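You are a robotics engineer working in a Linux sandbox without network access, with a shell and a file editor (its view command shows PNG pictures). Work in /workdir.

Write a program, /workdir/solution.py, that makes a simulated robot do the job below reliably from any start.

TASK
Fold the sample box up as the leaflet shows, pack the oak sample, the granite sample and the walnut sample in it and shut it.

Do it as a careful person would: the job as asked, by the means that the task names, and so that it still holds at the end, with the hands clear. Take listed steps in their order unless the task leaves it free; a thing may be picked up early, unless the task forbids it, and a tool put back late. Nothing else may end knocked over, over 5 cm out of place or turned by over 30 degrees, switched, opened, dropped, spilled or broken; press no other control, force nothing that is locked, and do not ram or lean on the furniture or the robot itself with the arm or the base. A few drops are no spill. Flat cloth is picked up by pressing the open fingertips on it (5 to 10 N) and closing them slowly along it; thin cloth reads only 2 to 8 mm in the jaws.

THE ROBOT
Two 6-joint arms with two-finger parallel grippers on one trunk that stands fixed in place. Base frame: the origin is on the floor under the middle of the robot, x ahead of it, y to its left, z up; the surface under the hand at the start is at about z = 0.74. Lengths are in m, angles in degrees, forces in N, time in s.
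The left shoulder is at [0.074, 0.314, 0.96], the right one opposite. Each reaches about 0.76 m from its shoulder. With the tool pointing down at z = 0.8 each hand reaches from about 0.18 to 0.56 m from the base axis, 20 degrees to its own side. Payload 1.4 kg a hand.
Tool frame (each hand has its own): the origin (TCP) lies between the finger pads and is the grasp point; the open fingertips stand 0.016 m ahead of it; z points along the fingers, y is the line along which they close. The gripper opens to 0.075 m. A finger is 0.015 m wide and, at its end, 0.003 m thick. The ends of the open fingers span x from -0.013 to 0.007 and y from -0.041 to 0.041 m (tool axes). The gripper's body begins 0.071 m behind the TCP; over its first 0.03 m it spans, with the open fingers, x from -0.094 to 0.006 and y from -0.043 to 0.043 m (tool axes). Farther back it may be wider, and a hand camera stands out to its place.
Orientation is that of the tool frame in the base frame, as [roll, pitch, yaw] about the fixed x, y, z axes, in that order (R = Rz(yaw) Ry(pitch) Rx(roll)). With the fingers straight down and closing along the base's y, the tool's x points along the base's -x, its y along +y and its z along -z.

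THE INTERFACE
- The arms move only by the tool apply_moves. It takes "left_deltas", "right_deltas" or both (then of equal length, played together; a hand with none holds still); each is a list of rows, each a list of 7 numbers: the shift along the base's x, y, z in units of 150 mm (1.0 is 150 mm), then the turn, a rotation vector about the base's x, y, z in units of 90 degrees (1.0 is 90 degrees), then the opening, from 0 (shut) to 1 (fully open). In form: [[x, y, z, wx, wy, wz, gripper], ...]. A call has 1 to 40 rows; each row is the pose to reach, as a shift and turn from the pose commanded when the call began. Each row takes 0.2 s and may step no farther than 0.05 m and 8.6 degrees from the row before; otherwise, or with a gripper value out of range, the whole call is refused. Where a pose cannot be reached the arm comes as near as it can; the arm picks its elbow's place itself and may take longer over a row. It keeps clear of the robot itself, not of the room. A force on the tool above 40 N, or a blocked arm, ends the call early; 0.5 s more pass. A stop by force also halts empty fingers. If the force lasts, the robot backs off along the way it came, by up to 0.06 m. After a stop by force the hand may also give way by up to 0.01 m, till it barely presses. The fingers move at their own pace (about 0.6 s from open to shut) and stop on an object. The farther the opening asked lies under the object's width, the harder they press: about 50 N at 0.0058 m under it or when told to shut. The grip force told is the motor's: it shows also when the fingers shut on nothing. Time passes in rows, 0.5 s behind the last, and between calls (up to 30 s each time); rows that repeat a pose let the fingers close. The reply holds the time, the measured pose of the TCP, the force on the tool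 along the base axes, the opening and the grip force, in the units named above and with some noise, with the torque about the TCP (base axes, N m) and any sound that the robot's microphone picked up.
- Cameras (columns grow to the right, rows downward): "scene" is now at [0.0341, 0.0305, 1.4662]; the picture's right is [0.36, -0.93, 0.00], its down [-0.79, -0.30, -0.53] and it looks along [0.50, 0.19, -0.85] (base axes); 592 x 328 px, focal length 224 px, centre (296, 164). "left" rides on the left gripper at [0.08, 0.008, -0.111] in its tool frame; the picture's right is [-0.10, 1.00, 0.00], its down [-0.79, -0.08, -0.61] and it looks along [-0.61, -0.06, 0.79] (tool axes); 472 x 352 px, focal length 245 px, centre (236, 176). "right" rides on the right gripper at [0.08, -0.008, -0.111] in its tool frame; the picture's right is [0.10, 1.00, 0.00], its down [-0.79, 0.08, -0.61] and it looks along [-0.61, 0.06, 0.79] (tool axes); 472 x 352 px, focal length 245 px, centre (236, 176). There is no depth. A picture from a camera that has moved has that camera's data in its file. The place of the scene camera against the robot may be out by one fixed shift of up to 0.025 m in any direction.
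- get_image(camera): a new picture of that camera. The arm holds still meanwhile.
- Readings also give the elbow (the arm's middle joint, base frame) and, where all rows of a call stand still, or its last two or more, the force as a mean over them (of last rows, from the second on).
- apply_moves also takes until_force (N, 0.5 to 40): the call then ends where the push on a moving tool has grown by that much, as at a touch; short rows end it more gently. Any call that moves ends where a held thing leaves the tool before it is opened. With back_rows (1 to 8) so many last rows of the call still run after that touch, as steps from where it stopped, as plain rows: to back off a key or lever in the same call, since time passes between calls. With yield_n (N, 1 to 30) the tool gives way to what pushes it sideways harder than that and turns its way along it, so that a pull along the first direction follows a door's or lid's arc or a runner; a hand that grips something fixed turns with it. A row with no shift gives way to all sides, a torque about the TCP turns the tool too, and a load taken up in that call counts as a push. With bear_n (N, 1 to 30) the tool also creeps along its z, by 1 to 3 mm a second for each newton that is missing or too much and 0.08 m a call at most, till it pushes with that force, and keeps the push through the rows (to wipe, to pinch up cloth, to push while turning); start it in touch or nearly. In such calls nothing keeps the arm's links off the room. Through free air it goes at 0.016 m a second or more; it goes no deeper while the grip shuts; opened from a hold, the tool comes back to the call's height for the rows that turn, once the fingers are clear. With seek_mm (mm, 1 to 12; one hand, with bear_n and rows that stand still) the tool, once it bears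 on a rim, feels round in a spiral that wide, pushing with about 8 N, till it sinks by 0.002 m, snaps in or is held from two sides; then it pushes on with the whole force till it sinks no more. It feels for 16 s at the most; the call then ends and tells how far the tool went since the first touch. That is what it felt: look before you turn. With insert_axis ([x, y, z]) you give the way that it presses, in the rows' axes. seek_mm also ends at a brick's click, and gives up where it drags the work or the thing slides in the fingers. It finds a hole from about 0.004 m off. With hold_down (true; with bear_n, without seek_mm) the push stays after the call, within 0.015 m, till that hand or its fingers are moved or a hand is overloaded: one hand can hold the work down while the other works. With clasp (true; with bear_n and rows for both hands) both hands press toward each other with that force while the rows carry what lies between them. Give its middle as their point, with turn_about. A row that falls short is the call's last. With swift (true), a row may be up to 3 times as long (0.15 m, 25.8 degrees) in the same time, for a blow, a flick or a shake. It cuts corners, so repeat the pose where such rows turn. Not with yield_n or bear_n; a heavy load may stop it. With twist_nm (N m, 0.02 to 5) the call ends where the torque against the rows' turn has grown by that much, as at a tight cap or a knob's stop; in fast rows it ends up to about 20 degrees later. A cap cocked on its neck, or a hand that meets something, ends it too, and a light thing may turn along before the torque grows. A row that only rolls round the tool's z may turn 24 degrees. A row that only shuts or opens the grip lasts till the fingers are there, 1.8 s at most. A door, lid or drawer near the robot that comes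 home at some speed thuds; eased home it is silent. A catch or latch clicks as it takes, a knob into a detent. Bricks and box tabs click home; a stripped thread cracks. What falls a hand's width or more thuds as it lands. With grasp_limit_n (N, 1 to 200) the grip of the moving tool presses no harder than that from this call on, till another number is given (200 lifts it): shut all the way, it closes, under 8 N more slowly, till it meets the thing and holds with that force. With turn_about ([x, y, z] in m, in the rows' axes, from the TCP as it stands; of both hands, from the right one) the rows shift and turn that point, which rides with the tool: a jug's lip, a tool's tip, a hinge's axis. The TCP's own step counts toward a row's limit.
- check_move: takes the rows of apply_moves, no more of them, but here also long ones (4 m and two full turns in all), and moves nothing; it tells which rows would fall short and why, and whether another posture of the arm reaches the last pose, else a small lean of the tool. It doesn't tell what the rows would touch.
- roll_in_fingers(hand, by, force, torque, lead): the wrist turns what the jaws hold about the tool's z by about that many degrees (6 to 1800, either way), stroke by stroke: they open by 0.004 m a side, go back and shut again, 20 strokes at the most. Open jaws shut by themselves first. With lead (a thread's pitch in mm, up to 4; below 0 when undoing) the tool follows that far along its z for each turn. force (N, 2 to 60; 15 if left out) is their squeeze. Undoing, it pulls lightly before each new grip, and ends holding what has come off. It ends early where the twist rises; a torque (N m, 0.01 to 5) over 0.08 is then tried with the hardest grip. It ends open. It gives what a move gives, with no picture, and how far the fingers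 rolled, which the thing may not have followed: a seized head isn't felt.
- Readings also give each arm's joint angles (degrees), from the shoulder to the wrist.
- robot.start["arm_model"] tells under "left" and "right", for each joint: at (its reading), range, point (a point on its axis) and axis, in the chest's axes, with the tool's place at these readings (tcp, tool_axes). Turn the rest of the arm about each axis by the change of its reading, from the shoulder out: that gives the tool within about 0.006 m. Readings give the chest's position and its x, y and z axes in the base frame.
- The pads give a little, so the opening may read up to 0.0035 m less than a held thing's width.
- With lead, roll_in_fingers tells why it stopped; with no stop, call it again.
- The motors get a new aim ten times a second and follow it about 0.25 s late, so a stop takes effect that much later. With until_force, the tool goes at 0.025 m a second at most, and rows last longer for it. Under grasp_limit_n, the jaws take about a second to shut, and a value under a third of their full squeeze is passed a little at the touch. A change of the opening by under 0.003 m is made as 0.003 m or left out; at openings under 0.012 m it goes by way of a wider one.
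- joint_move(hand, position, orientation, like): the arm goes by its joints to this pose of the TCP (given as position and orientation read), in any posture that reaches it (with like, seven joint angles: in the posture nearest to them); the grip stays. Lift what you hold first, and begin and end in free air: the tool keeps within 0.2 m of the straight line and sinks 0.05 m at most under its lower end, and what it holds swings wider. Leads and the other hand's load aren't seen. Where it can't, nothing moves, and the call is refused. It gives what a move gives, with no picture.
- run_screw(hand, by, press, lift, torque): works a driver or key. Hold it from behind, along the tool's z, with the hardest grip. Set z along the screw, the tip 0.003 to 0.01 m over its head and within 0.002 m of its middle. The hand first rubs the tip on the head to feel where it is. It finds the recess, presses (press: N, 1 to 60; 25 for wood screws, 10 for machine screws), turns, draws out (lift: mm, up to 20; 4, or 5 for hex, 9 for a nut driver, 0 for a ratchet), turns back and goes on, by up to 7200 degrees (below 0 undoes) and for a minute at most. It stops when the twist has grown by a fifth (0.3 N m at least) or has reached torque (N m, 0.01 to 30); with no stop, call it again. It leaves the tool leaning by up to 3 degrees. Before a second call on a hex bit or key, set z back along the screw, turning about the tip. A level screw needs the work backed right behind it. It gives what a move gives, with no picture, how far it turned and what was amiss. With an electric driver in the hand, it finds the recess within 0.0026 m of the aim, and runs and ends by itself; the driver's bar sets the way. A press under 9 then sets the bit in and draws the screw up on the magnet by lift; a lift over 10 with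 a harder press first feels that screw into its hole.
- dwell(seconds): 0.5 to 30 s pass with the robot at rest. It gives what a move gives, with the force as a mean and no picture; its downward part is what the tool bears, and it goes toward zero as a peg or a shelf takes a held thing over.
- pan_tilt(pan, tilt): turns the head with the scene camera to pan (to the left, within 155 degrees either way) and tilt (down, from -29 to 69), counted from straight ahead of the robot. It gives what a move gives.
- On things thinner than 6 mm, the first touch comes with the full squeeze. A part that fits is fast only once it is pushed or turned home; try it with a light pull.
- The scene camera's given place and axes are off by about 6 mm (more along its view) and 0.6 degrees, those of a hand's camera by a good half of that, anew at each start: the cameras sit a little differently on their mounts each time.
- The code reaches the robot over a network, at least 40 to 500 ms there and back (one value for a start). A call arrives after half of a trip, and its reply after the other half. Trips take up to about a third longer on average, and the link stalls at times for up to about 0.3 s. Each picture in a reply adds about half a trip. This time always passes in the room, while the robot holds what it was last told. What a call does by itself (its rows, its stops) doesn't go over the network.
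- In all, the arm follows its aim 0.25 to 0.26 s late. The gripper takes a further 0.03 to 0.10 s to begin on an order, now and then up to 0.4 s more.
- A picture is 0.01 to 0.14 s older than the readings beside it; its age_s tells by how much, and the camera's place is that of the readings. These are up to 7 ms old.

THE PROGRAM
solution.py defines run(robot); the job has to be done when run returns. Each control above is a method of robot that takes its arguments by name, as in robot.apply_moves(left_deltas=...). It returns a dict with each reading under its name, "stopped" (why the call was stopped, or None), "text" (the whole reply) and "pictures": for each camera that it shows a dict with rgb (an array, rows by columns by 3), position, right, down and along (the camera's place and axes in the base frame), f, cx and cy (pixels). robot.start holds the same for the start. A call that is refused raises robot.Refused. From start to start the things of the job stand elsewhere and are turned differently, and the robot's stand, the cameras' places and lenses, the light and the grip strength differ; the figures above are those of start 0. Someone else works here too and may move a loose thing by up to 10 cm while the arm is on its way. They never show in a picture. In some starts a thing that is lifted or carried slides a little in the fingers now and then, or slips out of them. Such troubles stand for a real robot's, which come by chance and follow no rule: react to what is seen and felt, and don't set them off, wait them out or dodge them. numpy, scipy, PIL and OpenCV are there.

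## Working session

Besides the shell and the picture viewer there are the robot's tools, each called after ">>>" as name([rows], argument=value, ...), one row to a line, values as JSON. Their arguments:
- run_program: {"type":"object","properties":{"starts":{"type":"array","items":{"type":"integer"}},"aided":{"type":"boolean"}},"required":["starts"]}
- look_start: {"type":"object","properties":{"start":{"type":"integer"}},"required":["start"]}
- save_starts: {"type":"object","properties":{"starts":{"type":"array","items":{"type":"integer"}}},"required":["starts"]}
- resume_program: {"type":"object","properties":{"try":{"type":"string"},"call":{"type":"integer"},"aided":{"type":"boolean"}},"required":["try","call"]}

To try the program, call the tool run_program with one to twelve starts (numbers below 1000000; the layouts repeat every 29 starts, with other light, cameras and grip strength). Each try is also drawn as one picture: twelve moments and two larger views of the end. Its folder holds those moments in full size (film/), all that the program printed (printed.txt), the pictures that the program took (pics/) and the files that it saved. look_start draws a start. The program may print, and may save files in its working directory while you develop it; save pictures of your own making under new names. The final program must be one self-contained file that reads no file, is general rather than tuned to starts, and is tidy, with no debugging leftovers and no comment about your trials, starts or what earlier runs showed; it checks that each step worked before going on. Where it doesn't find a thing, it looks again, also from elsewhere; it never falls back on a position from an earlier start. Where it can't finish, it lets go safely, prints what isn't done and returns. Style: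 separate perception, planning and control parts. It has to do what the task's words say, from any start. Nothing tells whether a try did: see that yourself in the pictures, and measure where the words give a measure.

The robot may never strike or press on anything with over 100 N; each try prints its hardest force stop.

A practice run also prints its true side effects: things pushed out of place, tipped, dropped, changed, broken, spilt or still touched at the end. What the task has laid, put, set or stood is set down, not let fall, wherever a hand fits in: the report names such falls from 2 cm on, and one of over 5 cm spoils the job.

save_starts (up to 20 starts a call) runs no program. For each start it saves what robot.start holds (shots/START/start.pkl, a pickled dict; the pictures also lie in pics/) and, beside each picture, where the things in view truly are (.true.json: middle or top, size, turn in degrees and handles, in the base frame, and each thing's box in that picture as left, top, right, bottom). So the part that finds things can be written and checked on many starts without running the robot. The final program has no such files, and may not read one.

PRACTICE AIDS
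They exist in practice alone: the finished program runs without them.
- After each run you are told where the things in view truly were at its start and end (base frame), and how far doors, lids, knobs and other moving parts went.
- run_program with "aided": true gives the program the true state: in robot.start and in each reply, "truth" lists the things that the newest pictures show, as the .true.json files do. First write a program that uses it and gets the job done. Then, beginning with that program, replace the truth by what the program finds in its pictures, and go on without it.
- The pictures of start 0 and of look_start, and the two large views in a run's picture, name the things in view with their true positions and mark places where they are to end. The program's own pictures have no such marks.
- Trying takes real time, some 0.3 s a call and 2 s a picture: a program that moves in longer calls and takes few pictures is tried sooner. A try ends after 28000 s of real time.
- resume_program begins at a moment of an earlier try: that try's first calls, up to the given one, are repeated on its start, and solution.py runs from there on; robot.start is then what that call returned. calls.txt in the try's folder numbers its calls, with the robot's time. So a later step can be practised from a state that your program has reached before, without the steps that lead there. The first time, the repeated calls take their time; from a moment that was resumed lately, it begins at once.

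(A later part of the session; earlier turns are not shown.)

```bash
cd /workdir; cat prog/p4_plan.py
```

```text
# ---------------------------------------------------------------------------------------------
# Planning: each planner yields plans, best first. A plan is a list of strokes that begins and
# ends in free air. An aim tells the tool's pose, its opening and the load that it is to exert.
# ---------------------------------------------------------------------------------------------

NOTHING = np.zeros(3)
HARDEST = 200
Aim = namedtuple('Aim', 'T width force torque', defaults=(NOTHING, NOTHING))
Stroke = namedtuple('Stroke', 'aims step hold squeeze', defaults=(25, 1, HARDEST))
ramp = np.interp


def attitude(yaw=0, lean=0, pitch=0):
    """The hand pointing down: lean rolls it about its x, pitch points it away from its camera."""
    return turn(Z, yaw) @ turn(X, lean) @ turn(Y, -pitch) @ DOWN


def pointing(point, bearing, lean):
    """The hand at a point, leaning so that it points along a bearing, its camera to the side."""
    return pose(point) @ turn(Z, bearing) @ turn(Y, -lean) @ attitude(90)


def tilted(chain, T, deg, about=None):
    """A pose tilted about a point so that the hand comes nearer to the shoulder."""
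    about = T[:3, 3] if about is None else about
    return turn(np.cross(Z, chain.inward(T)), deg, 1000 * about) @ T


def tips(T, width=0, force=NOTHING, torque=NOTHING, finger=0):
    """The aim that puts the middle of the fingertips at T, or the inner face of one finger."""
    tool = T @ shift(0, -finger * width / 2, -TIP)
    return Aim(tool, width, force, torque + np.cross(T[:3, 3] - tool[:3, 3], force))


def lifted(aim, height):
    return Aim(up(aim.T, height), aim.width)


def loaded(aim, share):
    return aim._replace(force=share * aim.force, torque=share * aim.torque)


def moved(plan, T):
    return [stroke._replace(aims=[aim._replace(T=T @ aim.T) for aim in stroke.aims]) for stroke in plan]


def within_reach(chain, q, plan):
    """The harder a plan presses, the farther it has to keep the joints from their stops."""
    aims = [aim for stroke in plan for aim in stroke.aims]
    room = np.radians(3 + 0.2 * max(np.linalg.norm(aim.force) for aim in aims))
    return chain.follows([aim.T for aim in aims], q, room)


def aloft(chain, q, aim, height):
    """An aim above the given one with the fingertips at least so high over the table."""
    T = up(aim.T, max(0, height - 1000 * (apply(aim.T, [0, 0, TIP / 1000])[2] - TABLE)))
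    for pull, tilt in ((0, 0), (20, 0), (40, 0), (60, 10), (90, 15), (120, 25), (160, 30)):
        over = tilted(chain, pose(pull / 1000 * chain.inward(T)) @ T, tilt)
        if chain.follows([over], q):
            return Aim(over, aim.width)
    return Aim(aim.T, aim.width)


# --- looking ---

PARK = {'left': pose([0.26, 0.3, 1.0]) @ attitude(),
        'right': pose([0.27, -0.46, 1.0]) @ attitude(-37)}
CAMERA = np.array([0.08, 0, -0.111])
HEAD_VIEWS = [(-25, 55), (-10, 60), (-40, 50), (-25, 66), (0, 50)]
# Tool poses for calibration, from the point looked at: x, y, z, yaw, lean and pitch.
CALIBRATION_VIEWS = {
    'right': [(-60, 0, 260, 0, 0, -8), (-60, 0, 130, 0, 0, 0), (-30, -130, 100, 0, 55, 25),
              (-60, -50, 100, -40, -10, 10), (0, 40, 140, -85, 0, 0), (0, 60, 250, -80, 0, -5),
              (-20, 110, 110, 0, -50, 30), (60, -30, 130, 30, 10, 30), (20, 0, 150, 10, 25, 5),
              (0, -60, 140, 85, 0, 0), (-20, -70, 250, 75, 0, -5)],
    'left': [(-60, 180, 220, -60, 0, 10), (-40, 130, 140, -60, 0, 25), (-60, 100, 110, -90, 0, 30),
             (-60, 100, 100, -140, 35, 0), (0, 140, 130, -100, 20, 35), (40, 130, 110, -50, 0, 45),
             (-100, 80, 120, -20, -30, 15), (-100, 60, 100, 0, -35, 10), (20, 130, 110, 30, -45, 0)]}


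def calibration_views(chain, point, view):
    T = pose(point) @ shift(*view[:3]) @ attitude(*view[3:])
    for pull in (0, 0.03, 0.06, 0.09):
        yield [Stroke([Aim(pose(pull * chain.inward(T)) @ T, OPEN)])]


def survey_views(chain, point, bearing, height=370):
    """Views of a point from high up, looking along a bearing or against it, the jaws shut."""
    for tilt, aside in itertools.product((0, 8, 16, 24, 32), (0, 20, -20)):
        own = chain.bearing(pose(point))
        for yaw in sorted((bearing + aside, bearing + aside + 180), key=lambda a: abs(wrap(a - own))):
            camera = pose(point) @ turn(Z, yaw) @ shift(-0.4 * height, 0, height) @ attitude(pitch=-8)
            yield [Stroke([Aim(tilted(chain, camera @ pose(-CAMERA), tilt, point), 0)])]


# --- folding a flap that hangs on a panel on the table ---

class Pinch:
    """Folds a flap by closing the jaws across its crease.

    One finger is the anchor: it presses the panel on the table. The other catches the flap's edge
    and drives it up and over, while the hand leans so that the edge does not have to slide. At
    last the driving fingertip bears on the flap's face, as far from the crease as it can.
    """
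    MOST_LEAN = 32

    def __init__(self, name, start, wanted, dip=0):
        panel = PANELS[name]
        self.name, self.dip, self.flat = name, dip, start < 9
        self.start = 0 if self.flat else start
        self.outward = np.cross(Z, panel.axis)
        self.width = max((np.array(panel.outline) - panel.about[:2]) @ self.outward[:2])
        self.anchor = min(70 - 3 * self.flat - self.width * cos(self.start), 67)
        self.top = next((a for a in np.arange(self.start, wanted) if self.barred(a)), wanted)

    def edge(self, angle, inset=0):
        """Where the flap's edge, or a point inside it, lies from the anchor's tip."""
        along = self.width - inset
        return np.array([self.anchor + along * cos(angle) + 1.5 * sin(angle),
                         along * sin(angle) - 1.5 - 1.5 * cos(angle)])

    def sticking_lean(self, angle):
        edge, depth = self.edge(min(angle, 125)), max(self.edge(self.start)[1], 0)
        return heading(edge) - np.degrees(np.arcsin(depth / np.linalg.norm(edge))) - self.dip

    def lean(self, angle):
        bearing = min(heading(self.edge(max(angle, 120), 8)), self.MOST_LEAN)
        least = ramp(angle, [0, 30, max(70, self.start), 120], [-10, 0, 0, bearing])
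        return np.clip(self.sticking_lean(angle), least, bearing)

    def barred(self, angle):
        """Whether the edge would jam on the driving finger, or the flap would lift the anchor."""
        lean = self.lean(angle)
        jams = self.sticking_lean(angle) > self.MOST_LEAN + 2 and angle - lean < 45
        return jams or self.flat and angle >= 50 or angle > 132 and self.anchor < 0.9 * self.width

    def gap(self, angle):
        lean = self.lean(angle)
        points = self.edge(angle, np.linspace(0, self.width, 200)).T - [0, 2.5 * sin(lean)]
        between = points @ [-sin(lean), cos(lean)] >= 0
        between[0] = True
        return (points @ [cos(lean), sin(lean)])[between].max()

    def plans(self, box, middle, flip):
        """middle is the place along the crease; flip tells on which side the camera is."""
        panel = PANELS[self.name]
        for side, pitch, along in itertools.product((flip, -flip), (0, 10, 20, 30), (0, -20, -40)):
            at = np.array(panel.about) * [1, 1, 0] + (middle + along) * np.abs(panel.axis)
            crease = box.pose @ pose(at / 1000, np.c_[panel.axis, self.outward, Z])
            yield self.plan(crease, side, pitch)

    def plan(self, crease, flip, pitch):
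        def jaws(lean, width, press=0, push=0, torque=0, height=0):
            T = (crease @ shift(0, -self.anchor - 2.5, 3 + height) @ turn(X, lean)
                 @ attitude(90 - 90 * flip, 0, pitch) @ shift(-7 * np.sign(pitch), 2.5 * flip))
            return tips(T, width, -press * Z - push * crease[:3, 1], torque * crease[:3, 0], -flip)

        def at(angle, lead, share=1, torque=0):
            lean, gap = self.lean(angle), self.gap(angle)
            press, push = ramp(lean, [20, 32], [26, 23]), ramp(lean, [20, 32], [5, 3])
            aim = jaws(lean, gap - min(lead, 2.5) * (angle > 100), share * press, share * push, torque)
            return aim._replace(width=np.clip(gap - lead, 0, OPEN))

        first, last, torque = self.lean(self.start), self.lean(self.top / 2), -0.3 * self.flat
        angles = np.linspace(self.start, self.top, min(int((self.top - self.start) / 4.5) + 2, 22))[1:]
        early = [a for a in angles if a - self.lean(a) < 62]
        late = angles[len(early):]
        fold = [at(a, 12, torque=ramp(a, [0, 15, 70], [0, 0.2, 0])) for a in early]
        fold += [at(a, ramp(a, [late[0], late[0] + 25], [12, 2.5]),
                    torque=-0.3 * max(sin(a - 90 - self.lean(a)), 0)) for a in late]
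        back = [at(a, 0, share) for a, share in
                zip(np.linspace(self.top, self.top / 2, 8)[1:], np.linspace(0.9, 0.4, 7))]
        landing = [jaws(first, OPEN, press) for press in (0, 2, 4, 5, 6, 9, 14, 20)]
        pressing = jaws(first, OPEN, 26, torque=torque)
        catch = [pressing._replace(width=70), pressing._replace(width=65),
                 at(self.start, 12, torque=torque)]
        return [Stroke([jaws(first, OPEN, height=55), jaws(first, OPEN, height=8), *landing,
                        pressing], 12),
                Stroke(catch, hold=4, squeeze=18 if self.flat else 12),
                Stroke([*fold, *fold[-1:] * 3, *back, jaws(last, OPEN, 8), jaws(last, OPEN),
                        jaws(last, OPEN, height=55)], squeeze=20)]


# --- holding and moving the box ---

def place_for_sides(bench):
    """Both side walls lie clear of the robot's body and of the other things."""
    y = min(bench.right + 0.14, bench.shirt - 0.34)
    return on_table(ramp(y, [-0.47, -0.42], [0.375, 0.395]), y, 48)


def place_for_walls(bench):
    """The lid points to the left hand, and the inner wall overhangs the table's right edge."""
    y = min(bench.right + 0.145, bench.shirt - 0.33)
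    x, yaw = (ramp(y, [-0.47, -0.42, -0.37], at) for at in ([0.36, 0.38, 0.39], [75, 83, 89]))
    return on_table(max(x, bench.front + 0.11), y, yaw)


def place_for_packing(bench):
    """Both hands reach the tray."""
    return on_table(max(0.35, bench.front + 0.07), min(bench.shirt - 0.12, -0.16), 90)


def hold_plans(chain, box):
    """Presses the lid on the table with the shut fingers."""
    for lean, u in itertools.product((30, 40, 50), (250, 265)):
        point = apply(box.pose, [u / 1000, 0, 0.004])
        T = pointing(point, chain.bearing(pose(point)), lean)
        yield [Stroke([tips(up(T, 70)), tips(up(T, 8)), tips(T), tips(T, force=-10 * Z)], 15)]


def take_strokes(grip, width=30):
    return [Stroke([tips(up(grip @ shift(z=-50), 20), width), tips(grip @ shift(z=-50), width),
                    tips(grip, width)]),
            Stroke([tips(grip, w) for w in (width / 2, 0)], hold=4)]


def leave_strokes(grip, width=30):
    return [Stroke([tips(grip, w) for w in np.linspace(0, width, 5)[1:]], hold=2),
            Stroke([tips(grip @ shift(z=-60), width)])]


def slide_plans(box, goal):
    """Takes the box by its far side wall and slides it to a pose.

    It is turned a little short of its goal, so that the lid sweeps clear of the other things.
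    """
    yaw, outward = heading(box.pose[:, 0]), 35 * cos(box.angles['side', -1])
    for short, pitch in itertools.product((0.03, 0), (0, -15, 15, -30)):
        grip = shift(30, -101.5 - outward, 22) @ attitude(pitch=pitch)
        x, y = goal[:2, 3] - [0, short]
        way = [on_table(x, y, yaw), on_table(x, y, heading(goal[:, 0])), goal]
        yield [*take_strokes(box.pose @ grip, 50),
               Stroke([tips(up(T @ grip, 1)) for T in way], 12, 2), *leave_strokes(goal @ grip, 50)]


def tray_grip(box, tipped):
    """The grip on the far side wall when the tray is tipped so far about its back crease."""
    return box.pose @ turn(Y, tipped, BACK_CREASE) @ shift(-10, -101.5, 16) @ attitude(pitch=35)


def twisted(box, deg, about):
    return Box(box.pose @ turn(Z, deg, about), box.angles)


def back_wall_plans(box, top):
    """Creases the back wall by tipping the tray up over the lid, and lets it come back."""
    def tipping(angle, share=1):
        now = twisted(start, (before + after) * angle / 90, BACK_CREASE)
        return tips(tray_grip(now, angle), 0, -3 * share * Z,
                    0.3 * share * min(angle / 20, 1) * now.pose[:3, 1])

    rest = 0.44 * top
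    twists = itertools.product((0, 5, 10, 15, 20), (0, 10, 20, 30, 40))
    for before, after in sorted(twists, key=lambda t: 2 * t[0] + t[1]):
        start = twisted(box, -before, (-10, -101.5, 0))
        back = [tipping(a, (a - rest) / (top - rest)) for a in np.linspace(top, rest, 13)]
        yield [*take_strokes(tray_grip(start, box.angles.get('floor', 0)), 40),
               Stroke([tipping(a) for a in np.arange(box.angles.get('floor', 0), top, 4)] + back[:1],
                      hold=12),
               Stroke(back, hold=2), *leave_strokes(back[-1].T @ shift(z=TIP))]


def carry_plans(box, goal):
    """Takes the tray by its far side wall, levels it and sets it down at a pose."""
    tipped, there = box.angles.get('floor', 0), Box(goal, {})
    for twist in (0, 5, 10, 15, 20):
        start = twisted(box, -twist, (-10, -101.5, 0))
        lower = [tips(tray_grip(start, a)) for a in np.linspace(tipped, min(tipped, 10), 6)]
        over = tips(up(tray_grip(there, min(tipped, 6)), 10))
        yield [*take_strokes(tray_grip(start, tipped), 40), Stroke(lower),
               Stroke([lifted(lower[-1], 6), over, tips(tray_grip(there, 0), force=-2 * Z)], 15, 2),
               *leave_strokes(tray_grip(there, 0))]


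# --- the ears and the front wall ---

def ear_plans(chain, box, name, top):
    """One finger sweeps the ear inward and pinches it against its side wall."""
    radius, end, s = 42, 1 if name[0] == 'back ear' else -1, name[1]
    start, wall = box.angles.get(name, 0), frame(box, ('side', s))
    crease = wall @ from_axes(np.array([end * 73.2, s * 127, 1.5]) / 1000,
                              [-end * X, np.cross(-s * Y, -end * X), -s * Y])
    finger = np.sign(crease[:3, 1] @ wall[:3, 2])

    def at(angle, tilt, clear=7, share=1):
        along = -radius * cos(angle) - 1.5 * sin(angle)
        inward = radius * sin(angle) - 1.5 * cos(angle) - ramp(angle, [60, 95], [6, 0])
        across = cos(angle) * ramp(clear, [0, 3], [angle < 90, 1])
        force = share * 0.026 * max(angle - start + 10, 0) * (
            sin(angle) * crease[:3, 0] + across * wall[:3, 2])
        T = tilted(chain, crease @ shift(along - 7, finger * inward), tilt)
        return tips(T, max(inward + 1.5 + clear, 4), force, finger=finger)

    for tilt in (0, 4, -4, 8, -8, 12, -12, 16, 20):
        first, last = at(start - 14, tilt, share=0), at(80, tilt, 8, 0)
        back = zip(np.linspace(top - 10, 95, 6), np.linspace(0.8, 0, 6))
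        yield [Stroke([lifted(first, 50), first]),
               Stroke([at(a, tilt, ramp(a, [110, 140], [7, 0])) for a in np.linspace(start, top, 22)],
                      hold=4),
               Stroke([*(at(a, tilt, -1.5, share) for a, share in back), last, lifted(last, 50)])]


def front_grip(box, u, z, lean=0, pitch=22):
    """The jaws across the front wall, with the camera toward the robot."""
    return box.pose @ shift(u, 0, z) @ attitude(-90, lean, ramp(lean, [0, 20], [8, pitch]))


def roll_plans(box):
    for pitch, aside in ((22, 0), (28, 0), (28, 15), (34, 15), (34, 30)):
        yield roll_plan(Box(box.pose @ shift(y=aside), box.angles), pitch)


def roll_plan(box, pitch):
    """One finger lifts the front wall by the inner wall's edge and rolls that into the tray."""
    R = box.pose[:3, :3]

    def on_face(front, top, inner, radius, normal, along, lean=20, width=60, thick=0, depth=0):
        face = frame(Box(np.eye(4), {'front': front, 'top': top, 'inner': inner}), 'inner')
        u, _, z = 1000 * apply(face, [-(132.4 + radius) / 1000, 0, 0])
        T = front_grip(box, u, z, lean, pitch) @ shift(-7 * (depth == 0), -thick, depth)
        return tips(T, width, R @ (normal * face[:3, 2] - along * face[:3, 0]), finger=1)

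    def on_edge(front, normal, along, out=0):
        return on_face(front, min(0.4 * front, 12), min(0.4 * front, 10), 48 + out, normal, along,
                       thick=5.5, depth=12)

    def inside(u, z, lean, width, push, press):
        return tips(front_grip(box, u, z, lean, pitch), width, R @ [push, 0, -press], finger=1)

    first, home = on_edge(0, 0, 0, 15), front_grip(box, -73.1, 8)
    lift = [on_edge(a, ramp(a, [0, 25, 65], [0, 1.5, 3]), -ramp(a, [0, 25, 45, 65], [5.5, 5, 2, 0]))
            for a in range(3, 64, 3)]
    stand = [on_face(a, 12, 10, 36, 3.5, 0, thick=2.5) for a in (70, 77, 84, 90)]
    bend = [on_face(91, a, 12, 36, ramp(a, [14, 25], [5, 6.5]), 0, thick=ramp(a, [12, 60], [2.5, 1]))
            for a in (16, 24, 32, 40, 48, 56)]
    return [Stroke([lifted(first, 70), first, on_edge(0, 0, 0), on_edge(0, 0, -5.5)], 15, 2),
            Stroke(lift, 8), Stroke(stand + bend, 8),
            Stroke([on_face(90, 63, 12, 35, 7, -1, 18, 56), on_face(87, 72, 12, 35, 7, -1, 14, 50)], 8),
            Stroke([inside(-43, 50, 6, 42, 0.5, 8), inside(-44, 40, 0, 38, -1.5, 8)], 8),
            Stroke([inside(-45, 20, 0, 37, -3, 7), inside(-45, 7, 0, 37, -3, 4)], 8),
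            Stroke([tips(home, 6, -3 * Z), tips(home, 0, -3 * Z)], 3, 5), *leave_strokes(home, 40)]


def seat_plans(box):
    """Squeezes the rolled wall and drags its inner leaf down."""
    high, low = front_grip(box, -73.1, 15), front_grip(box, -73.1, 5)
    yield [*take_strokes(high), Stroke([tips(high, 0, -12 * Z)], hold=5, squeeze=14),
           Stroke([tips(low, 0, -12 * Z)], 3, 3, 14), Stroke([tips(low)], squeeze=14),
           *leave_strokes(low)]


def click_plans(box, aside):
    """Presses on the top of the rolled wall, so that its tabs go home."""
    T = box.pose @ shift(-72, aside, 54) @ attitude(-30)
    yield [Stroke([tips(up(T, 40)), tips(T)], 12),
           *(Stroke([tips(T, force=-press * Z)], hold=3) for press in (8, 16, 28)),
           Stroke([tips(T), tips(up(T, 40))])]
```

```bash
cd /workdir; cat prog/p5_ctl.py
```

```text
# ---------------------------------------------------------------------------------------------
# Control
# ---------------------------------------------------------------------------------------------

STIFFNESS = np.array([80, 80, 80, 11, 11, 10])
FRICTION_LAG = np.radians([0.3, 0.7, 0.5, 0.4, 0.55, 0.45])
MOST_GIVE = 90
Row = namedtuple('Row', 'command aim q way')


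class Halted(Trouble):
    """A move has ended early."""


class Arm:
    """Turns aims into commands that allow for the arm's offsets, softness and friction."""

    def __init__(self, name, start):
        self.name = name
        chest = from_axes(start['chest position'], start['chest axes'])
        self.nominal = self.chain = Chain(start['arm_model'][name], chest)
        self.mount, self.bias, self.squeeze, self.adrift = None, np.zeros(6), HARDEST, False
        self.read(start)
        self.last = Row(self.told, Aim(self.T, self.width), self.q, np.zeros(6))

    def read(self, reply):
        def reading(name):
            return np.array(reply[f'{self.name}_{name}'])

        R = Rotation.from_euler('xyz', reading('orientation'), degrees=True).as_matrix()
        self.told = pose(reading('position'), R)
        self.load = np.r_[reading('ft_force'), reading('wrist_torque')]
        self.width = 1000 * float(reading('gripper_width'))
        self.q = self.nominal.solve(self.told, np.radians(reading('joint angles'))[JOINTS])[0]
        self.T, self.J, self.joints = self.chain.forward(self.q)

    def correct(self, offsets):
        self.chain, self.mount = self.nominal.corrected(offsets), nudge(offsets[12:])
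        self.T, self.J, self.joints = self.chain.forward(self.q)
        aim = self.last.aim._replace(T=self.chain.forward(self.last.q)[0])
        self.last = self.last._replace(aim=aim)

    def lose_track(self, stopped):
        """Starts anew from the readings, after a move that has not gone as commanded."""
        sprung = self.nominal.forward(self.q - self.J.T @ self.load / STIFFNESS)[0]
        self.last = Row(self.told if stopped else sprung, Aim(self.T, self.last.aim.width), self.q,
                        self.last.way)
        self.adrift = True

    def regain_track(self):
        """At rest in free air, tells the true command from how far the tool is off its aim."""
        wanted, command = self.nominal.forward(self.last.q)[0], self.last.command
        R = self.told[:3, :3] @ wanted[:3, :3].T @ command[:3, :3]
        command = pose(command[:3, 3] + self.told[:3, 3] - wanted[:3, 3], R)
        self.last, self.adrift = self.last._replace(command=command), False

    def bend(self, aim, q):
        """How far the joints give under an aim's load."""
        return self.chain.forward(q)[1].T @ np.r_[aim.force, aim.torque] / STIFFNESS

    def bearable(self, aims):
        """Eases the loads of a stroke that would end with its command far beyond the tool."""
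        q = self.chain.solve(aims[-1].T, self.last.q)[0]
        give = apart(self.chain.forward(q + self.bend(aims[-1], q))[0], aims[-1].T)[0]
        return [loaded(aim, MOST_GIVE / max(give, MOST_GIVE)) for aim in aims]

    def rows_to(self, before, aim, q):
        way = np.clip(before.way + 3 * (q - before.q) / FRICTION_LAG, -1, 1)
        joints = q + self.bias + way * FRICTION_LAG + self.bend(aim, q)
        command = self.nominal.forward(np.clip(joints, *(self.chain.range + [0.005, -0.005]).T))[0]
        count = int(np.ceil(max(1, *np.divide(apart(command, before.command), (48, 8.4)))))
        return [Row(blend(before.command, command, (k + 1) / count), aim, q, way) for k in range(count)]

    def straight_rows(self, aims, step, after=None):
        rows = [after or self.last]
        for aim in aims:
            start = rows[-1].aim
            sizes = (*apart(aim.T, start.T), np.linalg.norm(aim.force - start.force))
            count = int(np.ceil(max(1, *np.divide(sizes, (step, min(7, 0.4 * step + 2), 6))) - 1e-6))
            for s in np.arange(1, count + 1) / count:
                between = Aim(blend(start.T, aim.T, s),
                              *(a + s * (b - a) for a, b in zip(start[1:], aim[1:])))
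                q, reached = self.chain.solve(between.T, rows[-1].q)
                if not reached:
                    raise Halted(f'the {self.name} hand cannot follow its path')
                rows += self.rows_to(rows[-1], between, q)
        return rows[1:]

    def swing_rows(self, aim):
        start = self.last.q
        goal, reached = self.chain.search(aim.T, start)
        if not reached:
            raise Halted(f'the {self.name} hand cannot get there')
        count = int(max(1, np.abs(goal - start).max() / 0.1, apart(aim.T, self.last.aim.T)[0] / 40))
        rows = [self.last]
        for q in np.linspace(start, goal, count + 1)[1:]:
            rows += self.rows_to(rows[-1], Aim(self.chain.forward(q)[0], aim.width), q)
        return rows[1:]

    def deltas(self, rows):
        sent, turned, out = self.last.command, np.zeros(3), []
        for row in rows:
            short = unspin(row.command[:3, :3] @ sent[:3, :3].T)
            long = short - 2 * np.pi * unit(short + 1e-9)
            turned = min((short, long), key=lambda way: np.linalg.norm(way - turned))
            out.append(np.r_[(row.command - sent)[:3, 3] / 0.15, turned / (np.pi / 2),
                             np.clip(row.aim.width / OPEN, 0, 1)].tolist())
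        return out


class Rig:
    """The robot's two arms, its cameras and its microphone."""

    def __init__(self, robot):
        self.robot = robot
        self.arms = self.left, self.right = Arm('left', robot.start), Arm('right', robot.start)
        self.greys, self.head_error, self.sounds = {}, None, ''

    def call(self, control, **arguments):
        try:
            reply = getattr(self.robot, control)(**arguments)
        except self.robot.Refused as refusal:
            raise Halted(str(refusal)) from None
        if 'left_position' in reply:
            for arm in self.arms:
                arm.read(reply)
        self.sounds += ''.join(line for line in reply['text'].splitlines() if 'heard' in line)
        return reply

    def picture(self, arm=None):
        """A picture from the camera on an arm, or from the one on the head."""
        camera = arm.name if arm else 'scene'
        picture = Picture(self.call('get_image', camera=camera)['pictures'][camera],
                          self.greys.get(camera))
        self.greys[camera] = picture.grey
        if arm:
            picture.q, picture.mount = arm.q, inverse(arm.told) @ picture.T
            picture.T = arm.T @ picture.mount @ (np.eye(4) if arm.mount is None else arm.mount)
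        elif self.head_error is None:
            picture.spread = np.array([15] * 3 + [0.5] * 3)
        else:
            picture.correct(self.head_error)
        for other in self.arms:
            hulls = hand_hulls(other.T, other.width)
            for hull in hulls + ([] if other is arm else link_hulls(other.T, other.joints)):
                picture.cover(picture.free, hull, 0, 8 if other.mount is None else 3)
        return picture

    def play(self, rows, hold=1, squeeze=HARDEST):
        """Plays rows for one arm or both, and holds the last one."""
        count = max(map(len, rows.values())) + hold
        rows = {arm: own + own[-1:] * (count - len(own)) for arm, own in rows.items()}
        for first in range(0, count, 40):
            part = {arm: own[first:first + 40] for arm, own in rows.items()}
            arguments = {f'{arm.name}_deltas': arm.deltas(own) for arm, own in part.items()}
            if any(arm.squeeze != squeeze for arm in part):
                arguments['grasp_limit_n'] = squeeze
            reply = self.call('apply_moves', **arguments)
            for arm, own in part.items():
                arm.last, arm.squeeze = own[-1], squeeze
            short = [arm for arm in part if f'{arm.name} hand out of reach' in reply['text']]
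            for arm in self.arms if reply['stopped'] else short:
                arm.lose_track(reply['stopped'])
            if reply['stopped'] or short:
                raise Halted(reply['stopped'] or 'a hand has fallen short')

    def move(self, paths, step=25, hold=1, squeeze=HARDEST):
        rows = {arm: arm.straight_rows(arm.bearable(aims), step) for arm, aims in paths.items()}
        self.play(rows, hold, squeeze)

    def clear(self, arm, plan):
        """Whether the robot finds that a plan's commands keep clear of its body and its other arm."""
        rows = arm.swing_rows(plan[0].aims[0])
        start = len(rows) - 1
        for stroke in plan:
            rows += arm.straight_rows([loaded(aim, 1.25) for aim in stroke.aims], 40, rows[-1])
        some = [*np.linspace(0, start, 8), *np.linspace(start, len(rows) - 1, 32)]
        deltas = arm.deltas([rows[i] for i in sorted(set(map(round, some)))])
        return 'fall short' not in self.call('check_move', **{f'{arm.name}_deltas': deltas})['text']

    def choose(self, arm, plans):
        """The first plan that the arm can carry out."""
        for plan in plans:
            if within_reach(arm.chain, arm.last.q, plan) and self.clear(arm, plan):
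                return plan
        raise Trouble(f'the {arm.name} hand cannot get there')

    def perform(self, arm, plan):
        for stroke in plan:
            if stroke.aims:
                self.move({arm: stroke.aims}, *stroke[1:])

    def swing(self, arm, aim):
        arm.bias = np.zeros(6)
        self.play({arm: arm.swing_rows(aim)}, 1 + 2 * arm.adrift)
        if arm.adrift:
            arm.regain_track()
            self.move({arm: [aim]})

    def settle(self, arm):
        """Takes out what the arm, at rest in free air, is still off its aim."""
        arm.bias = arm.bias + arm.last.q - arm.q
        self.move({arm: [arm.last.aim]})

    def rise(self, arm, height):
        over = aloft(arm.chain, arm.last.q, arm.last.aim, height)
        if apart(over.T, arm.last.aim.T)[0] > 5:
            self.move({arm: [over]}, 40, 0)

    def travel(self, arm, aim, height):
        """Takes the hand to an aim, passing everything with its tips so high over the table."""
        self.rise(arm, height)
        over = aloft(arm.chain, arm.last.q, aim, height)
        self.swing(arm, over)
        if apart(over.T, aim.T)[0] > 0.5:
            self.move({arm: [aim]}, 30)

    def park(self, arm, height):
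        if apart(arm.last.aim.T, PARK[arm.name])[0] > 20:
            self.travel(arm, Aim(PARK[arm.name], arm.last.aim.width), height)

    def back_off(self, arm):
        """Opens the jaws a little and draws the hand out upward."""
        T, width = arm.last.aim.T, min(arm.width + 20, OPEN)
        self.move({arm: [Aim(T, width)]}, hold=3)
        ways = (Aim(tilted(arm.chain, up(T, 55), deg), width) for deg in (0, 8, -8, 16, 24))
        self.perform(arm, self.choose(arm, ([Stroke([way], 12)] for way in ways)))
```

```bash
cd /workdir; cat prog/p6_job.py; cat dbg.py
```

```text
# ---------------------------------------------------------------------------------------------
# The job. Each step begins with what is known of the box, and looks at what it has done.
# ---------------------------------------------------------------------------------------------

ROLLED = {'front': 90, 'top': 90, 'inner': 90, ('side', 1): 91, ('side', -1): 91,
          ('front ear', 1): 90, ('front ear', -1): 90}


def sprung_back(top):
    """The angle at which a crease comes to rest after it has been bent to top."""
    return top * ramp(top, [90, 120, 160], [0.45, 0.52, 0.56])


class Job:
    def __init__(self, rig):
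        self.rig, self.left, self.right = rig, rig.left, rig.right
        self.box, self.bench, self.holding = Box(None, {}), None, False

    def steps(self):
        return [('finding the blank', self.get_ready),
                ('folding up the far side', self.fold_far_side),
                ('folding up the near side', self.fold_near_side),
                ('folding in the front ears', lambda: self.fold_ears('front ear')),
                ('rolling over the front wall', self.roll_front_wall),
                ('locking the front wall', self.lock_front_wall),
                ('folding in the back ears', lambda: self.fold_ears('back ear')),
                ('folding up the back wall', self.fold_back_wall),
                ('folding the wings and the tuck flap', self.fold_lid_flaps),
                ('setting the box out for packing', self.set_out)]

    # --- keeping track of the box ---

    def angle(self, name):
        return self.box.angles.get(name, 0)

    def headroom(self):
        """How high over the table the fingertips pass everything."""
        if self.box.pose is None:
            return 150
        return max(100, 45 + 1000 * (np.concatenate(corners(self.box))[:, 2].max() - TABLE))

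    def park(self, *arms):
        for arm in arms:
            self.rig.park(arm, self.headroom())

    def search(self, unsure={}):
        """Looks all over the table for the box, with the head."""
        self.let_go()
        self.park(*self.rig.arms)
        for pan, tilt in HEAD_VIEWS:
            self.rig.call('pan_tilt', pan=pan, tilt=tilt)
            picture = self.rig.picture()
            fit = track_box([picture], find_box(picture, self.box.angles, unsure), unsure, 12)
            if convincing(fit) and (self.bench or find_bench(picture)):
                self.box = fit.box
                return picture
        raise Trouble('the box is nowhere to be seen')

    def view(self, arm, point, bearing):
        plan = self.rig.choose(arm, survey_views(arm.chain, point, bearing))
        self.rig.travel(arm, plan[0].aims[0], self.headroom())
        return self.rig.picture(arm)

    def look(self, unsure={}, u=0, other=None):
        """Looks at the box, about the point u of its middle line, and measures the unsure angles.

        other is a second guess: changed angles and their unsure ranges.
        """
        for _ in range(2):
            point, yaw = apply(self.box.pose, [u / 1000, 0, 0]), heading(self.box.pose[:, 0])
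            pictures = [self.view(self.right, point, yaw + by) for by in (90, 0)]
            fits = [track_box(pictures, bent(self.box, angles), ranges)
                    for angles, ranges in [({}, unsure)] + [other] * bool(other)]
            fit = max(fits, key=lambda f: f.found * f.share)
            if convincing(fit):
                self.box = fit.box
                return
            self.search(unsure)
        raise Trouble('the box does not look as it should')

    def approach(self, arm, planner):
        """Brings the hand to the start of a plan, and makes sure that the box is still there."""
        sure = False
        for _ in range(4):
            self.rig.rise(arm, self.headroom())
            plan = self.rig.choose(arm, planner(self.box))
            self.rig.travel(arm, plan[0].aims[0], self.headroom())
            self.rig.settle(arm)
            fit = refit_box([self.rig.picture(arm)], self.box, 2, (6, 4, 3, 2))
            if fit.share > 0.4 and apart(fit.box.pose, self.box.pose)[0] < 6:
                return moved(plan, fit.box.pose @ inverse(self.box.pose))
            if sure:
                return plan
            before = self.box.pose
            if arm is self.left:
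                self.park(arm)
            self.look()
            sure = apart(before, self.box.pose)[0] < 6
        raise Trouble('the box keeps moving')

    def work(self, planner):
        """Carries out a plan with the right hand, and tells whether it went to its end."""
        plan = self.approach(self.right, planner)
        try:
            self.rig.perform(self.right, plan)
        except Halted:
            self.rig.back_off(self.right)
            return False
        return True

    # --- getting ready ---

    def calibrate(self, arm, point, slack):
        pictures = []
        for view in CALIBRATION_VIEWS[arm.name]:
            for plan in calibration_views(arm.chain, point, view):
                if arm.chain.follows([plan[0].aims[0].T], arm.last.q):
                    self.rig.swing(arm, plan[0].aims[0])
                    pictures.append(self.rig.picture(arm))
                    break
        self.park(arm)
        return calibrate_arm(arm.nominal, pictures, self.box, slack)

    def get_ready(self):
        """Finds the blank and the bench, and calibrates the right arm and the head on the blank."""
        self.search()
        before = self.box.pose
        result = self.calibrate(self.right, before[:3, 3], 20)
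        picture = self.search()
        if result is None or apart(before, self.box.pose)[0] > 8:
            raise Trouble('the right hand sees the blank unclearly')
        offsets, self.box = result
        self.right.correct(offsets)
        self.rig.head_error = picture.error(fit_camera(picture, self.box, 40).cameras[0])
        picture.correct(self.rig.head_error)
        self.bench = find_bench(picture)
        if self.bench is None:
            raise Trouble('the edges of the table are not seen')

    def calibrate_left(self):
        self.park(self.right)
        result = self.calibrate(self.left, apply(self.box.pose, [0.13, 0, 0]), 0.7)
        before = self.box.pose
        self.look()
        if result is None or apart(before, self.box.pose)[0] > 5:
            raise Trouble('the left hand sees the box unclearly')
        self.left.correct(result[0])

    # --- placing and holding the box ---

    def slide_to(self, goal, slack=15):
        for _ in range(4):
            distance, angle = apart(self.box.pose, goal)
            if distance < slack and angle < 6:
                return
            self.let_go()
            if self.work(lambda box: slide_plans(box, goal)):
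                self.box = Box(goal, self.box.angles)
            self.look()
        raise Trouble('the box does not slide to its place')

    def hold_lid(self):
        if self.left.mount is None:
            self.calibrate_left()
        if not self.holding:
            plan = self.approach(self.left, lambda box: hold_plans(self.left.chain, box))
            self.holding = True
            self.rig.perform(self.left, plan)

    def let_go(self):
        if self.holding:
            self.holding = False
            self.rig.move({self.left: [lifted(self.left.last.aim, h) for h in (0, 30)]}, 15)
            self.park(self.left)

    # --- folding ---

    def fold_flap(self, name, top, enough, middle, flip, u):
        """Overbends a flap, pass by pass, till it stays up far enough.

        middle is the place along its crease, flip the camera's side and u where to look.
        """
        for count in range(9):
            start = self.angle(name)
            if start >= enough:
                return
            pinch = Pinch(name, start, top, count % 3 if start < 9 else 0)
            self.work(lambda box: pinch.plans(box, middle, flip))
            unsure = {name: (pinch.start - 6, max(start, sprung_back(pinch.top)) + 25)}
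            if pinch.top > 90:
                unsure.update({ear: (-45, 10) for ear in NAMES if PANELS[ear].parent == name})
            self.look(unsure, u)
            if start > enough - 12:
                top += 2
        if self.angle(name) < enough - 4:
            raise Trouble('a flap does not stay up')

    def fold_far_side(self):
        """The side is first raised where the blank lies, to have a handle for sliding it."""
        self.fold_flap(('side', -1), 132, 56, 0, -1, 0)
        self.slide_to(place_for_sides(self.bench), 25)
        self.fold_flap(('side', -1), 157, 84, 0, -1, 0)

    def fold_near_side(self):
        self.slide_to(place_for_sides(self.bench), 25)
        self.fold_flap(('side', 1), 157, 84, 0, 1, 0)

    def fold_ears(self, kind):
        self.slide_to(place_for_walls(self.bench))
        self.hold_lid()
        for name in (kind, 1), (kind, -1):
            for top in (158, 162, 166, 170):
                start = self.angle(name)
                if start < 76:
                    self.work(lambda box: ear_plans(self.right.chain, box, name, top))
                    self.look({name: (start - 10, 115), ('side', name[1]): (75, 100)},
                              40 if kind == 'back ear' else -40)
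            if self.angle(name) < 76:
                raise Trouble('an ear does not stay in')

    def roll_front_wall(self):
        self.slide_to(place_for_walls(self.bench))
        self.hold_lid()
        self.rig.sounds = ''
        self.work(roll_plans)
        self.box = bent(self.box, ROLLED)
        self.look()

    def lock_front_wall(self):
        self.hold_lid()
        for aside in (0, 0, 40, -40):
            if 'click' not in self.rig.sounds:
                self.work(seat_plans)
            if 'click' not in self.rig.sounds:
                self.work(lambda box: click_plans(box, aside))
        self.look()
        if 'click' not in self.rig.sounds:
            raise Trouble('the tabs do not click home')

    def fold_back_wall(self):
        """Leaves the lid flat on the table, with the tray tipped up on the creased back wall."""
        self.let_go()
        for top in (92, 92, 96):
            if self.angle('floor') > 28:
                return
            self.work(lambda box: back_wall_plans(box, top))
            self.box = bent(self.box, {'floor': 40, 'back': 0})
            self.look({'floor': (0, 60)}, 110, ({'floor': 0, 'back': 40}, {'back': (0, 60)}))
        if self.angle('floor') <= 28:
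            raise Trouble('the back wall does not stay up')

    def fold_lid_flaps(self):
        for s in (1, -1):
            self.fold_flap(('wing', s), 166, 90, 208, s, 200)
        self.fold_flap('tuck', 120, 55, 30, 1, 240)

    def set_out(self):
        """Sets the tray on its floor where both hands reach it."""
        goal = place_for_packing(self.bench)
        for _ in range(4):
            distance, angle = apart(self.box.pose, goal)
            if distance < 22 and angle < 8 and self.angle('floor') < 4:
                return
            opening = self.angle('floor') + self.angle('back')
            if self.work(lambda box: carry_plans(box, goal)):
                self.box = Box(goal, self.box.angles)
            self.box = bent(self.box, {'floor': 0, 'back': opening})
            self.look({'back': (20, 60)}, 40, ({'floor': opening, 'back': 0}, {'floor': (20, 60)}))
        raise Trouble('the box does not stand where it should')

    # --- trouble ---

    def withdraw(self):
        """Lets go of everything and takes the hands away."""
        self.let_go()
        self.park(*self.rig.arms)

    def attempt(self, step):
        """Does a step. After trouble it clears the view, looks anew and tries again."""
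        for left in (2, 1, 0):
            try:
                return step()
            except Trouble:
                if not left:
                    raise
                self.withdraw()
                if self.bench:
                    self.look()


def run(robot):
    job = Job(Rig(robot))
    steps = job.steps()
    try:
        while steps:
            job.attempt(steps[0][1])
            del steps[0]
    except Trouble as trouble:
        print(f'Stopped because {trouble}. Not done: ' + ', '.join(what for what, _ in steps) + '.')
    try:
        job.withdraw()
    except Trouble as trouble:
        print(f'The hands are not parked, because {trouble}.')


# ===== practice layer (not part of the final program) =====
import pickle, sys, types, time, traceback
np.set_printoptions(precision=1, suppress=True, linewidth=200)
TRUE={'front':'front wall','top':'wall top','inner':'inner wall','back':'back wall','lid':'lid','tuck':'lid flap',**{(k,s):f"{'left' if s>0 else 'right'} {n}" for s in (1,-1) for k,n in (('side','side'),('front ear','front ear'),('back ear','back ear'),('wing','lid wing'))}}
SHORT={k:(k[:2].upper() if isinstance(k,str) else ''.join(w[0] for w in k[0].split()).upper()+'+-'[k[1]<0]) for k in NAMES}
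D=dict(n=0,truth={},step=0,gauge=np.zeros(2),shown={});FILM=[];STATES={};JOB=[None];LOG=open('log.txt','w');T0=time.time()
class Late(Exception): pass
LIMIT=[3000,700];RETRY=False
def say(*a,loud=False):
    print(f"[{D['n']}]",*a,file=LOG,flush=True)
    if loud: print(f"[{D['n']}]",*a)
def wrapped(owner,name):
    def deco(f):
        old=owner[name] if isinstance(owner,dict) else getattr(owner,name)
        g=lambda *a,**k:f(old,*a,**k)
        if isinstance(owner,dict): owner[name]=g
        else: setattr(owner,name,g)
    return deco
class Saver(pickle.Pickler):
    def persistent_id(s,o):
        if o is JOB[0].rig.robot: return 'robot'
        if isinstance(o,type) and globals().get(o.__name__) is o and o.__module__ in (__name__,'collections'): return o.__name__
def checkpoint():
    import io
    b=io.BytesIO();Saver(b).dump(JOB[0]);STATES[D['n']]=(b.getvalue(),copy.deepcopy(D))
def flush():
    pickle.dump(STATES,open('states.pkl','wb'));pickle.dump(FILM,open('film.pkl','wb'))
@wrapped(Rig,'call')
def _(old,s,control,**k):
    D['n']+=1
    if time.time()-T0>LIMIT[0] or time.time()-D.get('t',time.time())>LIMIT[1]: raise Late()
    try: r=old(s,control,**k)
    except Halted as e: say('REFUSED',e,loud=True);raise
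    if control=='check_move' and 'short' in r['text']: say('check:',r['text'][:150])
    ex=[l for l in r['text'].split('\n') if l and not l.startswith(('left_','right_','chest','head pan','clock','stops so far','left joints','right joints'))]
    if ex and control=='apply_moves': say('says:',' | '.join(ex)[:260],loud=bool(r['stopped']) or 'heard' in r['text'] or 'reach' in r['text'])
    if r.get('truth') and control=='get_image': D['truth'].update({t['name']:t for t in r['truth']})
    if control=='get_image': FILM.append(dict(n=D['n'],cam=k['camera'],raw=r['pictures'][k['camera']],truth=r.get('truth')))
    return r
@wrapped(Rig,'picture')
def _(old,s,arm=None):
    p=old(s,arm);b=JOB[0].box
    FILM[-1].update(T=p.T.copy(),grey=p.grey,hands=[(a.T,a.width/1000,a.joints) for a in s.arms],box=(b.pose,dict(b.angles)),q=getattr(p,'q',None),mount=getattr(p,'mount',None),gauge=D['gauge'],step=D['step'])
    return p
def place(arm):
    B=JOB[0].box.pose
    if B is None: return ''
    return f"{arm.name[0]} tip {np.round(apply(inverse(B)@arm.T,[0,0,.016])*1000).astype(int)} err {np.round(B[:3,:3].T@(arm.T-arm.last.aim.T)[:3,3]*1000).astype(int)} {np.degrees(B[:3,:3].T@unspin(arm.T[:3,:3]@arm.last.aim.T[:3,:3].T)).round().astype(int)} F {np.round(B[:3,:3].T@arm.load[:3]).astype(int)} w{arm.width:.0f}/{arm.last.aim.width:.0f}"
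def truths():
    out=''
    for k,n in TRUE.items():
        t=D['truth'].get('sample box '+n)
        if t and abs(t['now']-D['shown'].get(k,0))>1.4: D['shown'][k]=t['now'];out+=f" {SHORT[k]}={t['now']:.0f}"
    return out
PEEK=[]
@wrapped(Rig,'perform')
def _(old,s,arm,plan):
    for st in plan:
        old(s,arm,[st])
        if st.aims:
            if D['step'] in PEEK: s.picture()
            say('   ',place(arm),truths() if D['step'] in PEEK else '')
def versus(box):
    t=D['truth'].get('sample box');out=f"at {box.pose[0,3]:.3f} {box.pose[1,3]:.3f} {heading(box.pose[:,0]):.0f}"
    if t:
        c=apply(frame(box,'floor'),[0,0,.0015])
        out+=f" off {(c[:2]-t['centre'][:2]-D['gauge'])*1000} {wrap(2*(heading(box.pose[:,0])-t['yaw']-90))/2:.1f} t{t['tilt']}"
    for k,n in TRUE.items():
        e=box.angles.get(k,0)+(box.angles.get('floor',0) if k=='back' else 0);t=D['truth'].get('sample box '+n)
        if t and (abs(t['now']-e)>4 or abs(t['now']-D['shown'].get(k,0))>2): D['shown'][k]=t['now'];out+=f" {SHORT[k]} {e:.0f}/{t['now']:.0f}"
        elif not t and abs(e-D['shown'].get(k,0))>2: D['shown'][k]=e;out+=f" {SHORT[k]} {e:.0f}"
    return out
@wrapped(globals(),'track_box')
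def _(old,pictures,box,unsure={},reach=120):
    t=time.time();f=old(pictures,box,unsure,reach);FILM[-1].setdefault('tracks',[]).append(dict(count=len(pictures),box=tuple(box),unsure=unsure,reach=reach,got=tuple(f.box)))
    say(f'  track {f.found} {f.share:.2f} {time.time()-t:.1f}s');return f
@wrapped(globals(),'refit_box')
def _(old,pictures,box,slack,*a,**k):
    f=old(pictures,box,slack,*a,**k)
    if slack==2: say(f'  hover {f.found} {f.share:.2f} {offset(inverse(box.pose)@f.box.pose)[[0,1,5]]}')
    return f
@wrapped(globals(),'calibrate_arm')
def _(old,*a):
    r=old(*a);say('calibration',len(a[1]),r and r[0],loud=r is None);return r
@wrapped(Job,'look')
def _(old,s,*a,**k):
    old(s,*a,**k);say('look',versus(s.box));checkpoint()
@wrapped(Rig,'back_off')
def _(old,s,arm):
    D['halts']=D.get('halts',0)+1;old(s,arm)
    if D['halts']>=HALTS: D['halts']=0;raise Late()
HALTS=3
@wrapped(Job,'search')
def _(old,s,*a,**k):
    r=old(s,*a,**k);say('search',versus(s.box),loud=D['step']>0);return r
@wrapped(Pinch,'__init__')
def _(old,s,*a):
    old(s,*a);say(f'pinch {s.name} {s.start:.0f}->{s.top:.0f} anchor {s.anchor:.0f}')
@wrapped(Job,'get_ready')
def _(old,s):
    old(s);t=D['truth'].get('sample box')
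    if t: D['gauge']=s.box.pose[:2,3]-t['centre'][:2]
    say('bench',np.round(np.array(s.bench)*1000),'gauge',D['gauge']*1000,'head',s.rig.head_error[0]*1000)
def noted(step):
    def f():
        try: return step()
        except Trouble as e:
            say('TROUBLE',e,[f'{x.name}:{x.lineno}' for x in traceback.extract_tb(e.__traceback__) if x.name not in ('_','<lambda>','f')][:6],loud=True);raise
    return f
STOP=99;EXTRA=None
def run(robot):
    if robot.start['clock']>0:
        import io
        _,n,states=min(pickle.load(open('/workdir/resume.pkl','rb')),key=lambda e:abs(e[0]-robot.start['clock']));STATES.update({k:v for k,v in states.items() if k<=n});blob,d=states[n];D.update(d);D['t']=time.time()
        class Loader(pickle.Unpickler):
            def persistent_load(s,i): return robot if i=='robot' else globals()[i]
        job=JOB[0]=Loader(io.BytesIO(blob)).load()
    else: job=JOB[0]=Job(Rig(robot))
    steps=job.steps();marks=[]
    try:
        while D['step']<min(len(steps),STOP):
            D['t']=time.time();checkpoint();say('STEP',D['step'],steps[D['step']][0],f'{time.time()-T0:.0f}s');marks.append(f"{D['step']}@{D['n']}")
            f=noted(steps[D['step']][1]);job.attempt(f) if RETRY else f();D['step']+=1
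        checkpoint()
        D['t']=time.time()
        if EXTRA: EXTRA(job)
        job.withdraw();say('DONE',loud=True)
    except Trouble as e: say('GAVE UP in',D['step'],e,loud=True)
    except Late: say('LATE in',D['step'],loud=True)
    finally: flush();print(' '.join(marks),f'{time.time()-T0:.0f}s')
```

```bash
cd /workdir; ls exp src runs | tr '\n' ' '; grep -n "def " exp/s1.py exp/s2.py exp/s3.py exp/s4.py
```

```text
exp: c1.py c2.py e1.py e10.py e11.py e12.py e13.py e14.py e15.py e2.py e3.py e4.py e5.py e6.py e7.py e8.py e9.py g1.py k0.py k1.py k2.py k3.py lay.py r.py s1.py s2.py s3.py s4.py x1.py x2.py x3.py  runs: 003_start11 004_start11 005_start11 006_start11 007_start4 008_start4 009_start4 010_start4 011_start4 012_start4 013_start4 014_start4 015_start4 016_start4 017_start15 018_start15 019_start15 020_start15 021_start15 022_start15 023_start2 024_start4 025_start4 026_start15 026_start26 026_start27 026_start4 027_start2 028_start2 029_start2 030_start2 031_start2 032_start2 033_start2 034_start2 034_start4 035_start2 036_start2 037_start2 038_start2 039_start2 040_start2 041_start2 042_start2 043_start2 044_start2 045_start2 046_start2 047_start2 048_start2 049_start2 050_start2 051_start2 052_start2 053_start2 054_start2 055_start2 056_start2 057_start2 058_start2 059_start2 060_start2 061_start2 062_start2 063_start2 064_start2 065_start2 066_start0 066_start17 066_start2 066_start5 067_start17 067_start2 068_start2 069_start17 069_start2 070_start2 071_start2 072_start2 073_start2 074_start17 074_start5  src: base.py box.py ctl.py geo.py mot.py see0.py exp/s1.py:1:def att(yaw=0,lean=0,pit=0): return turn(Z,yaw)@turn(X,lean)@turn(Y,-pit)@DOWN
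exp/s1.py:2:def hand(B,u,v,h,yaw=0,lean=0,pit=0): return B@shift(u,v,h)@att(yaw,lean,pit)
exp/s1.py:3:def aim(T,gap=0,finger=0,F=(0,0,0),M=(0,0,0),grip=None):
exp/s1.py:7:def up(T,h): return shift(0,0,h)@T
exp/s1.py:8:def rise(a,h,g=None): return Aim(up(a.aim.T,h),g)
exp/s1.py:11:def calib(g,a,B,slack):
exp/s1.py:22:def true_angles(g): return {k:g.truth['sample box '+n]['now'] for k,n in TRUE.items() if 'sample box '+n in g.truth}
exp/s1.py:23:def state(g,cams=('scene',),peek=False):
exp/s1.py:29:def survey(g,T):
exp/s1.py:31:def park(g,*arms): g.swing({a:Aim(PARK[a.name]) for a in arms})
exp/s1.py:32:def drag(g,B,goal,N=7):
exp/s1.py:39:def leaning(arm,p,lean,flip=1):
exp/s1.py:42:def hold(g,arm,T,force=15):
exp/s1.py:45:def let_go(g,arm,h=90):
exp/s1.py:47:def crease_left(g,B,top=86):
exp/s1.py:53:    def P(a,push,depth,lean,pit,lift=2):
exp/s1.py:64:    def G(a,gap=0,k=1):
exp/s1.py:71:def carry(g,C):
exp/s1.py:76:def side_grip(B,s,a,r,pit=28,hand_angle=None):
exp/s1.py:79:def turn_side(g,B,s,a0,top,r):
exp/s1.py:81:    def P(a,k=1,**kw): return aim(side_grip(B,s,a,r),**{**dict(gap=0,F=(0,0,-6*k),M=ax*k*min(.35,.1+(a-a0)/100)),**kw})
exp/s1.py:86:def begin(g):
exp/s1.py:93:def run1(robot):
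exp/s1.py:100:def fork_side(g,B,s,a,r=25):
exp/s1.py:105:def grip(point,z,x): return pose(np.array(point)/1000,np.c_[x,np.cross(z,x),z])
exp/s1.py:106:def place(x,y,yaw): return pose([x,y,TABLE])@turn(Z,yaw)
exp/s1.py:107:def yaw_of(B): return np.degrees(np.arctan2(B[1,0],B[0,0]))
exp/s1.py:108:def take(g,arm,G,gap=26,back=50,then=None):
exp/s1.py:112:def leave(g,arm,G,gap=26,back=60):
exp/s1.py:114:def slide(g,B,A,goals,s=-1):
exp/s1.py:119:def tilted(arm,T,deg):
exp/s1.py:122:def feasible(arm,aims):
exp/s1.py:128:def fold_ear(g,B,A,k,top,r=42,h=27):
exp/s1.py:132:    def P(e,tilt,clear=7,k=1):
exp/s1.py:149:def roll_aim(B,phi,pair,lean,gap,r=36,k=1,push=0,down=0):
exp/s1.py:154:def roll_front(g,B,peek=()):
exp/s1.py:156:    def H(p,lean): return B@pose(p)@turn(Z,-90)@att(0,lean,np.interp(lean,[0,20],[8,22]))
exp/s1.py:157:    def W(phi,pair,lean,gap,N,T,r=36,thick=3,extra=(0,0,0),depth=0):
exp/s1.py:160:    def E(phi,pair,lean,N,T,out=0):
exp/s1.py:167:    def V(u,z,lean,gap,fu,fz): return aim(H(np.array([u,0,z])/1000,lean),gap,1,F=B[:3,:3]@[fu,0,fz])
exp/s1.py:174:def press_side(g,B,s,a0,top,force):
exp/s1.py:176:    def P(a,k=1,off=0):
exp/s1.py:187:def turn_side(g,B,s,a0,top=163,r=32,press=22,cap=135):
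exp/s1.py:189:    def P(a,k=1,gap=0):
exp/s1.py:192:    def Q(a,F):
exp/s1.py:201:def close_side(g,B,s,top=161,xi=43,press=26,u=0,wait=0):
exp/s1.py:204:    def P(gap,F=0,push=0,dx=0,dz=0):
exp/s1.py:213:def roll_front(g,B):
exp/s1.py:215:    def H(p,lean): return B@pose(p)@turn(Z,-90)@att(0,lean,f(lean,[0,20],[8,22]))
exp/s1.py:216:    def W(phi,wt,iw,r,N,T,lean=20,gap=60,thick=0,depth=0):
exp/s1.py:219:    def E(phi,N,T,out=0): return W(phi,min(.4*phi,12),min(.4*phi,10),48+out,N,T,thick=5.5,depth=12)
exp/s1.py:220:    def V(u,z,lean,gap,fu,fz): return aim(H(np.array([u,0,z])/1000,lean),gap,1,F=B[:3,:3]@[fu,0,fz])
exp/s2.py:1:def crease(B,k,along=0):
exp/s2.py:6:def jaw_gap(r,xi,a,lam):
exp/s2.py:11:def jaw(C,flip,xi,lam,gap,N=0,push=0,M=0,dz=0,pit=0):
exp/s2.py:14:def jaw_pass(g,C,r,flip,a0,top,N=28,pit=0,wait=0,squeeze=18):
exp/s2.py:17:    def lean(a):
exp/s2.py:20:    def P(a,lead,k=1,M=0):
exp/s2.py:33:def fold_flap(g,B,k,along,flip,tops,view):
exp/s2.py:39:def wall_grip(s,u,z,pit,cam):
exp/s2.py:42:def tipped(B,a): return B@turn(Y,a,(76.5,0,1.5))
exp/s2.py:43:def tip_back(g,B,goal,wait=25):
exp/s3.py:2:def wrap(a): return (a+180)%360-180
exp/s3.py:3:def bearing(arm,p): return np.degrees(np.arctan2(*(p[:2]-arm.chain.point[0][:2])[::-1]))
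exp/s3.py:4:def within(arm,T,slack=0):
exp/s3.py:9:def grasps(arm,S):
exp/s3.py:16:def pick(g,arm,S):
exp/s3.py:27:def drops(arm,B,v,how):
exp/s3.py:35:def put(g,arm,B,v,how):
exp/s3.py:47:def true_sample(g,name):
exp/s4.py:1:def lid_point(b,l,rho,v=0,off=0): return apply(frame(np.eye(4),{'back':b,'lid':l},'lid'),np.array([125.4+rho,v,-off])/1000)
exp/s4.py:2:def pointing(p,az,e,flip): return pose(p)@turn(Z,az)@turn(Y,e-90)@turn(Z,90*flip)@DOWN
exp/s4.py:3:def shut(g,B,b0):
exp/s4.py:8:    def P(b,l,off=3,N=1.4,rho=None):
```

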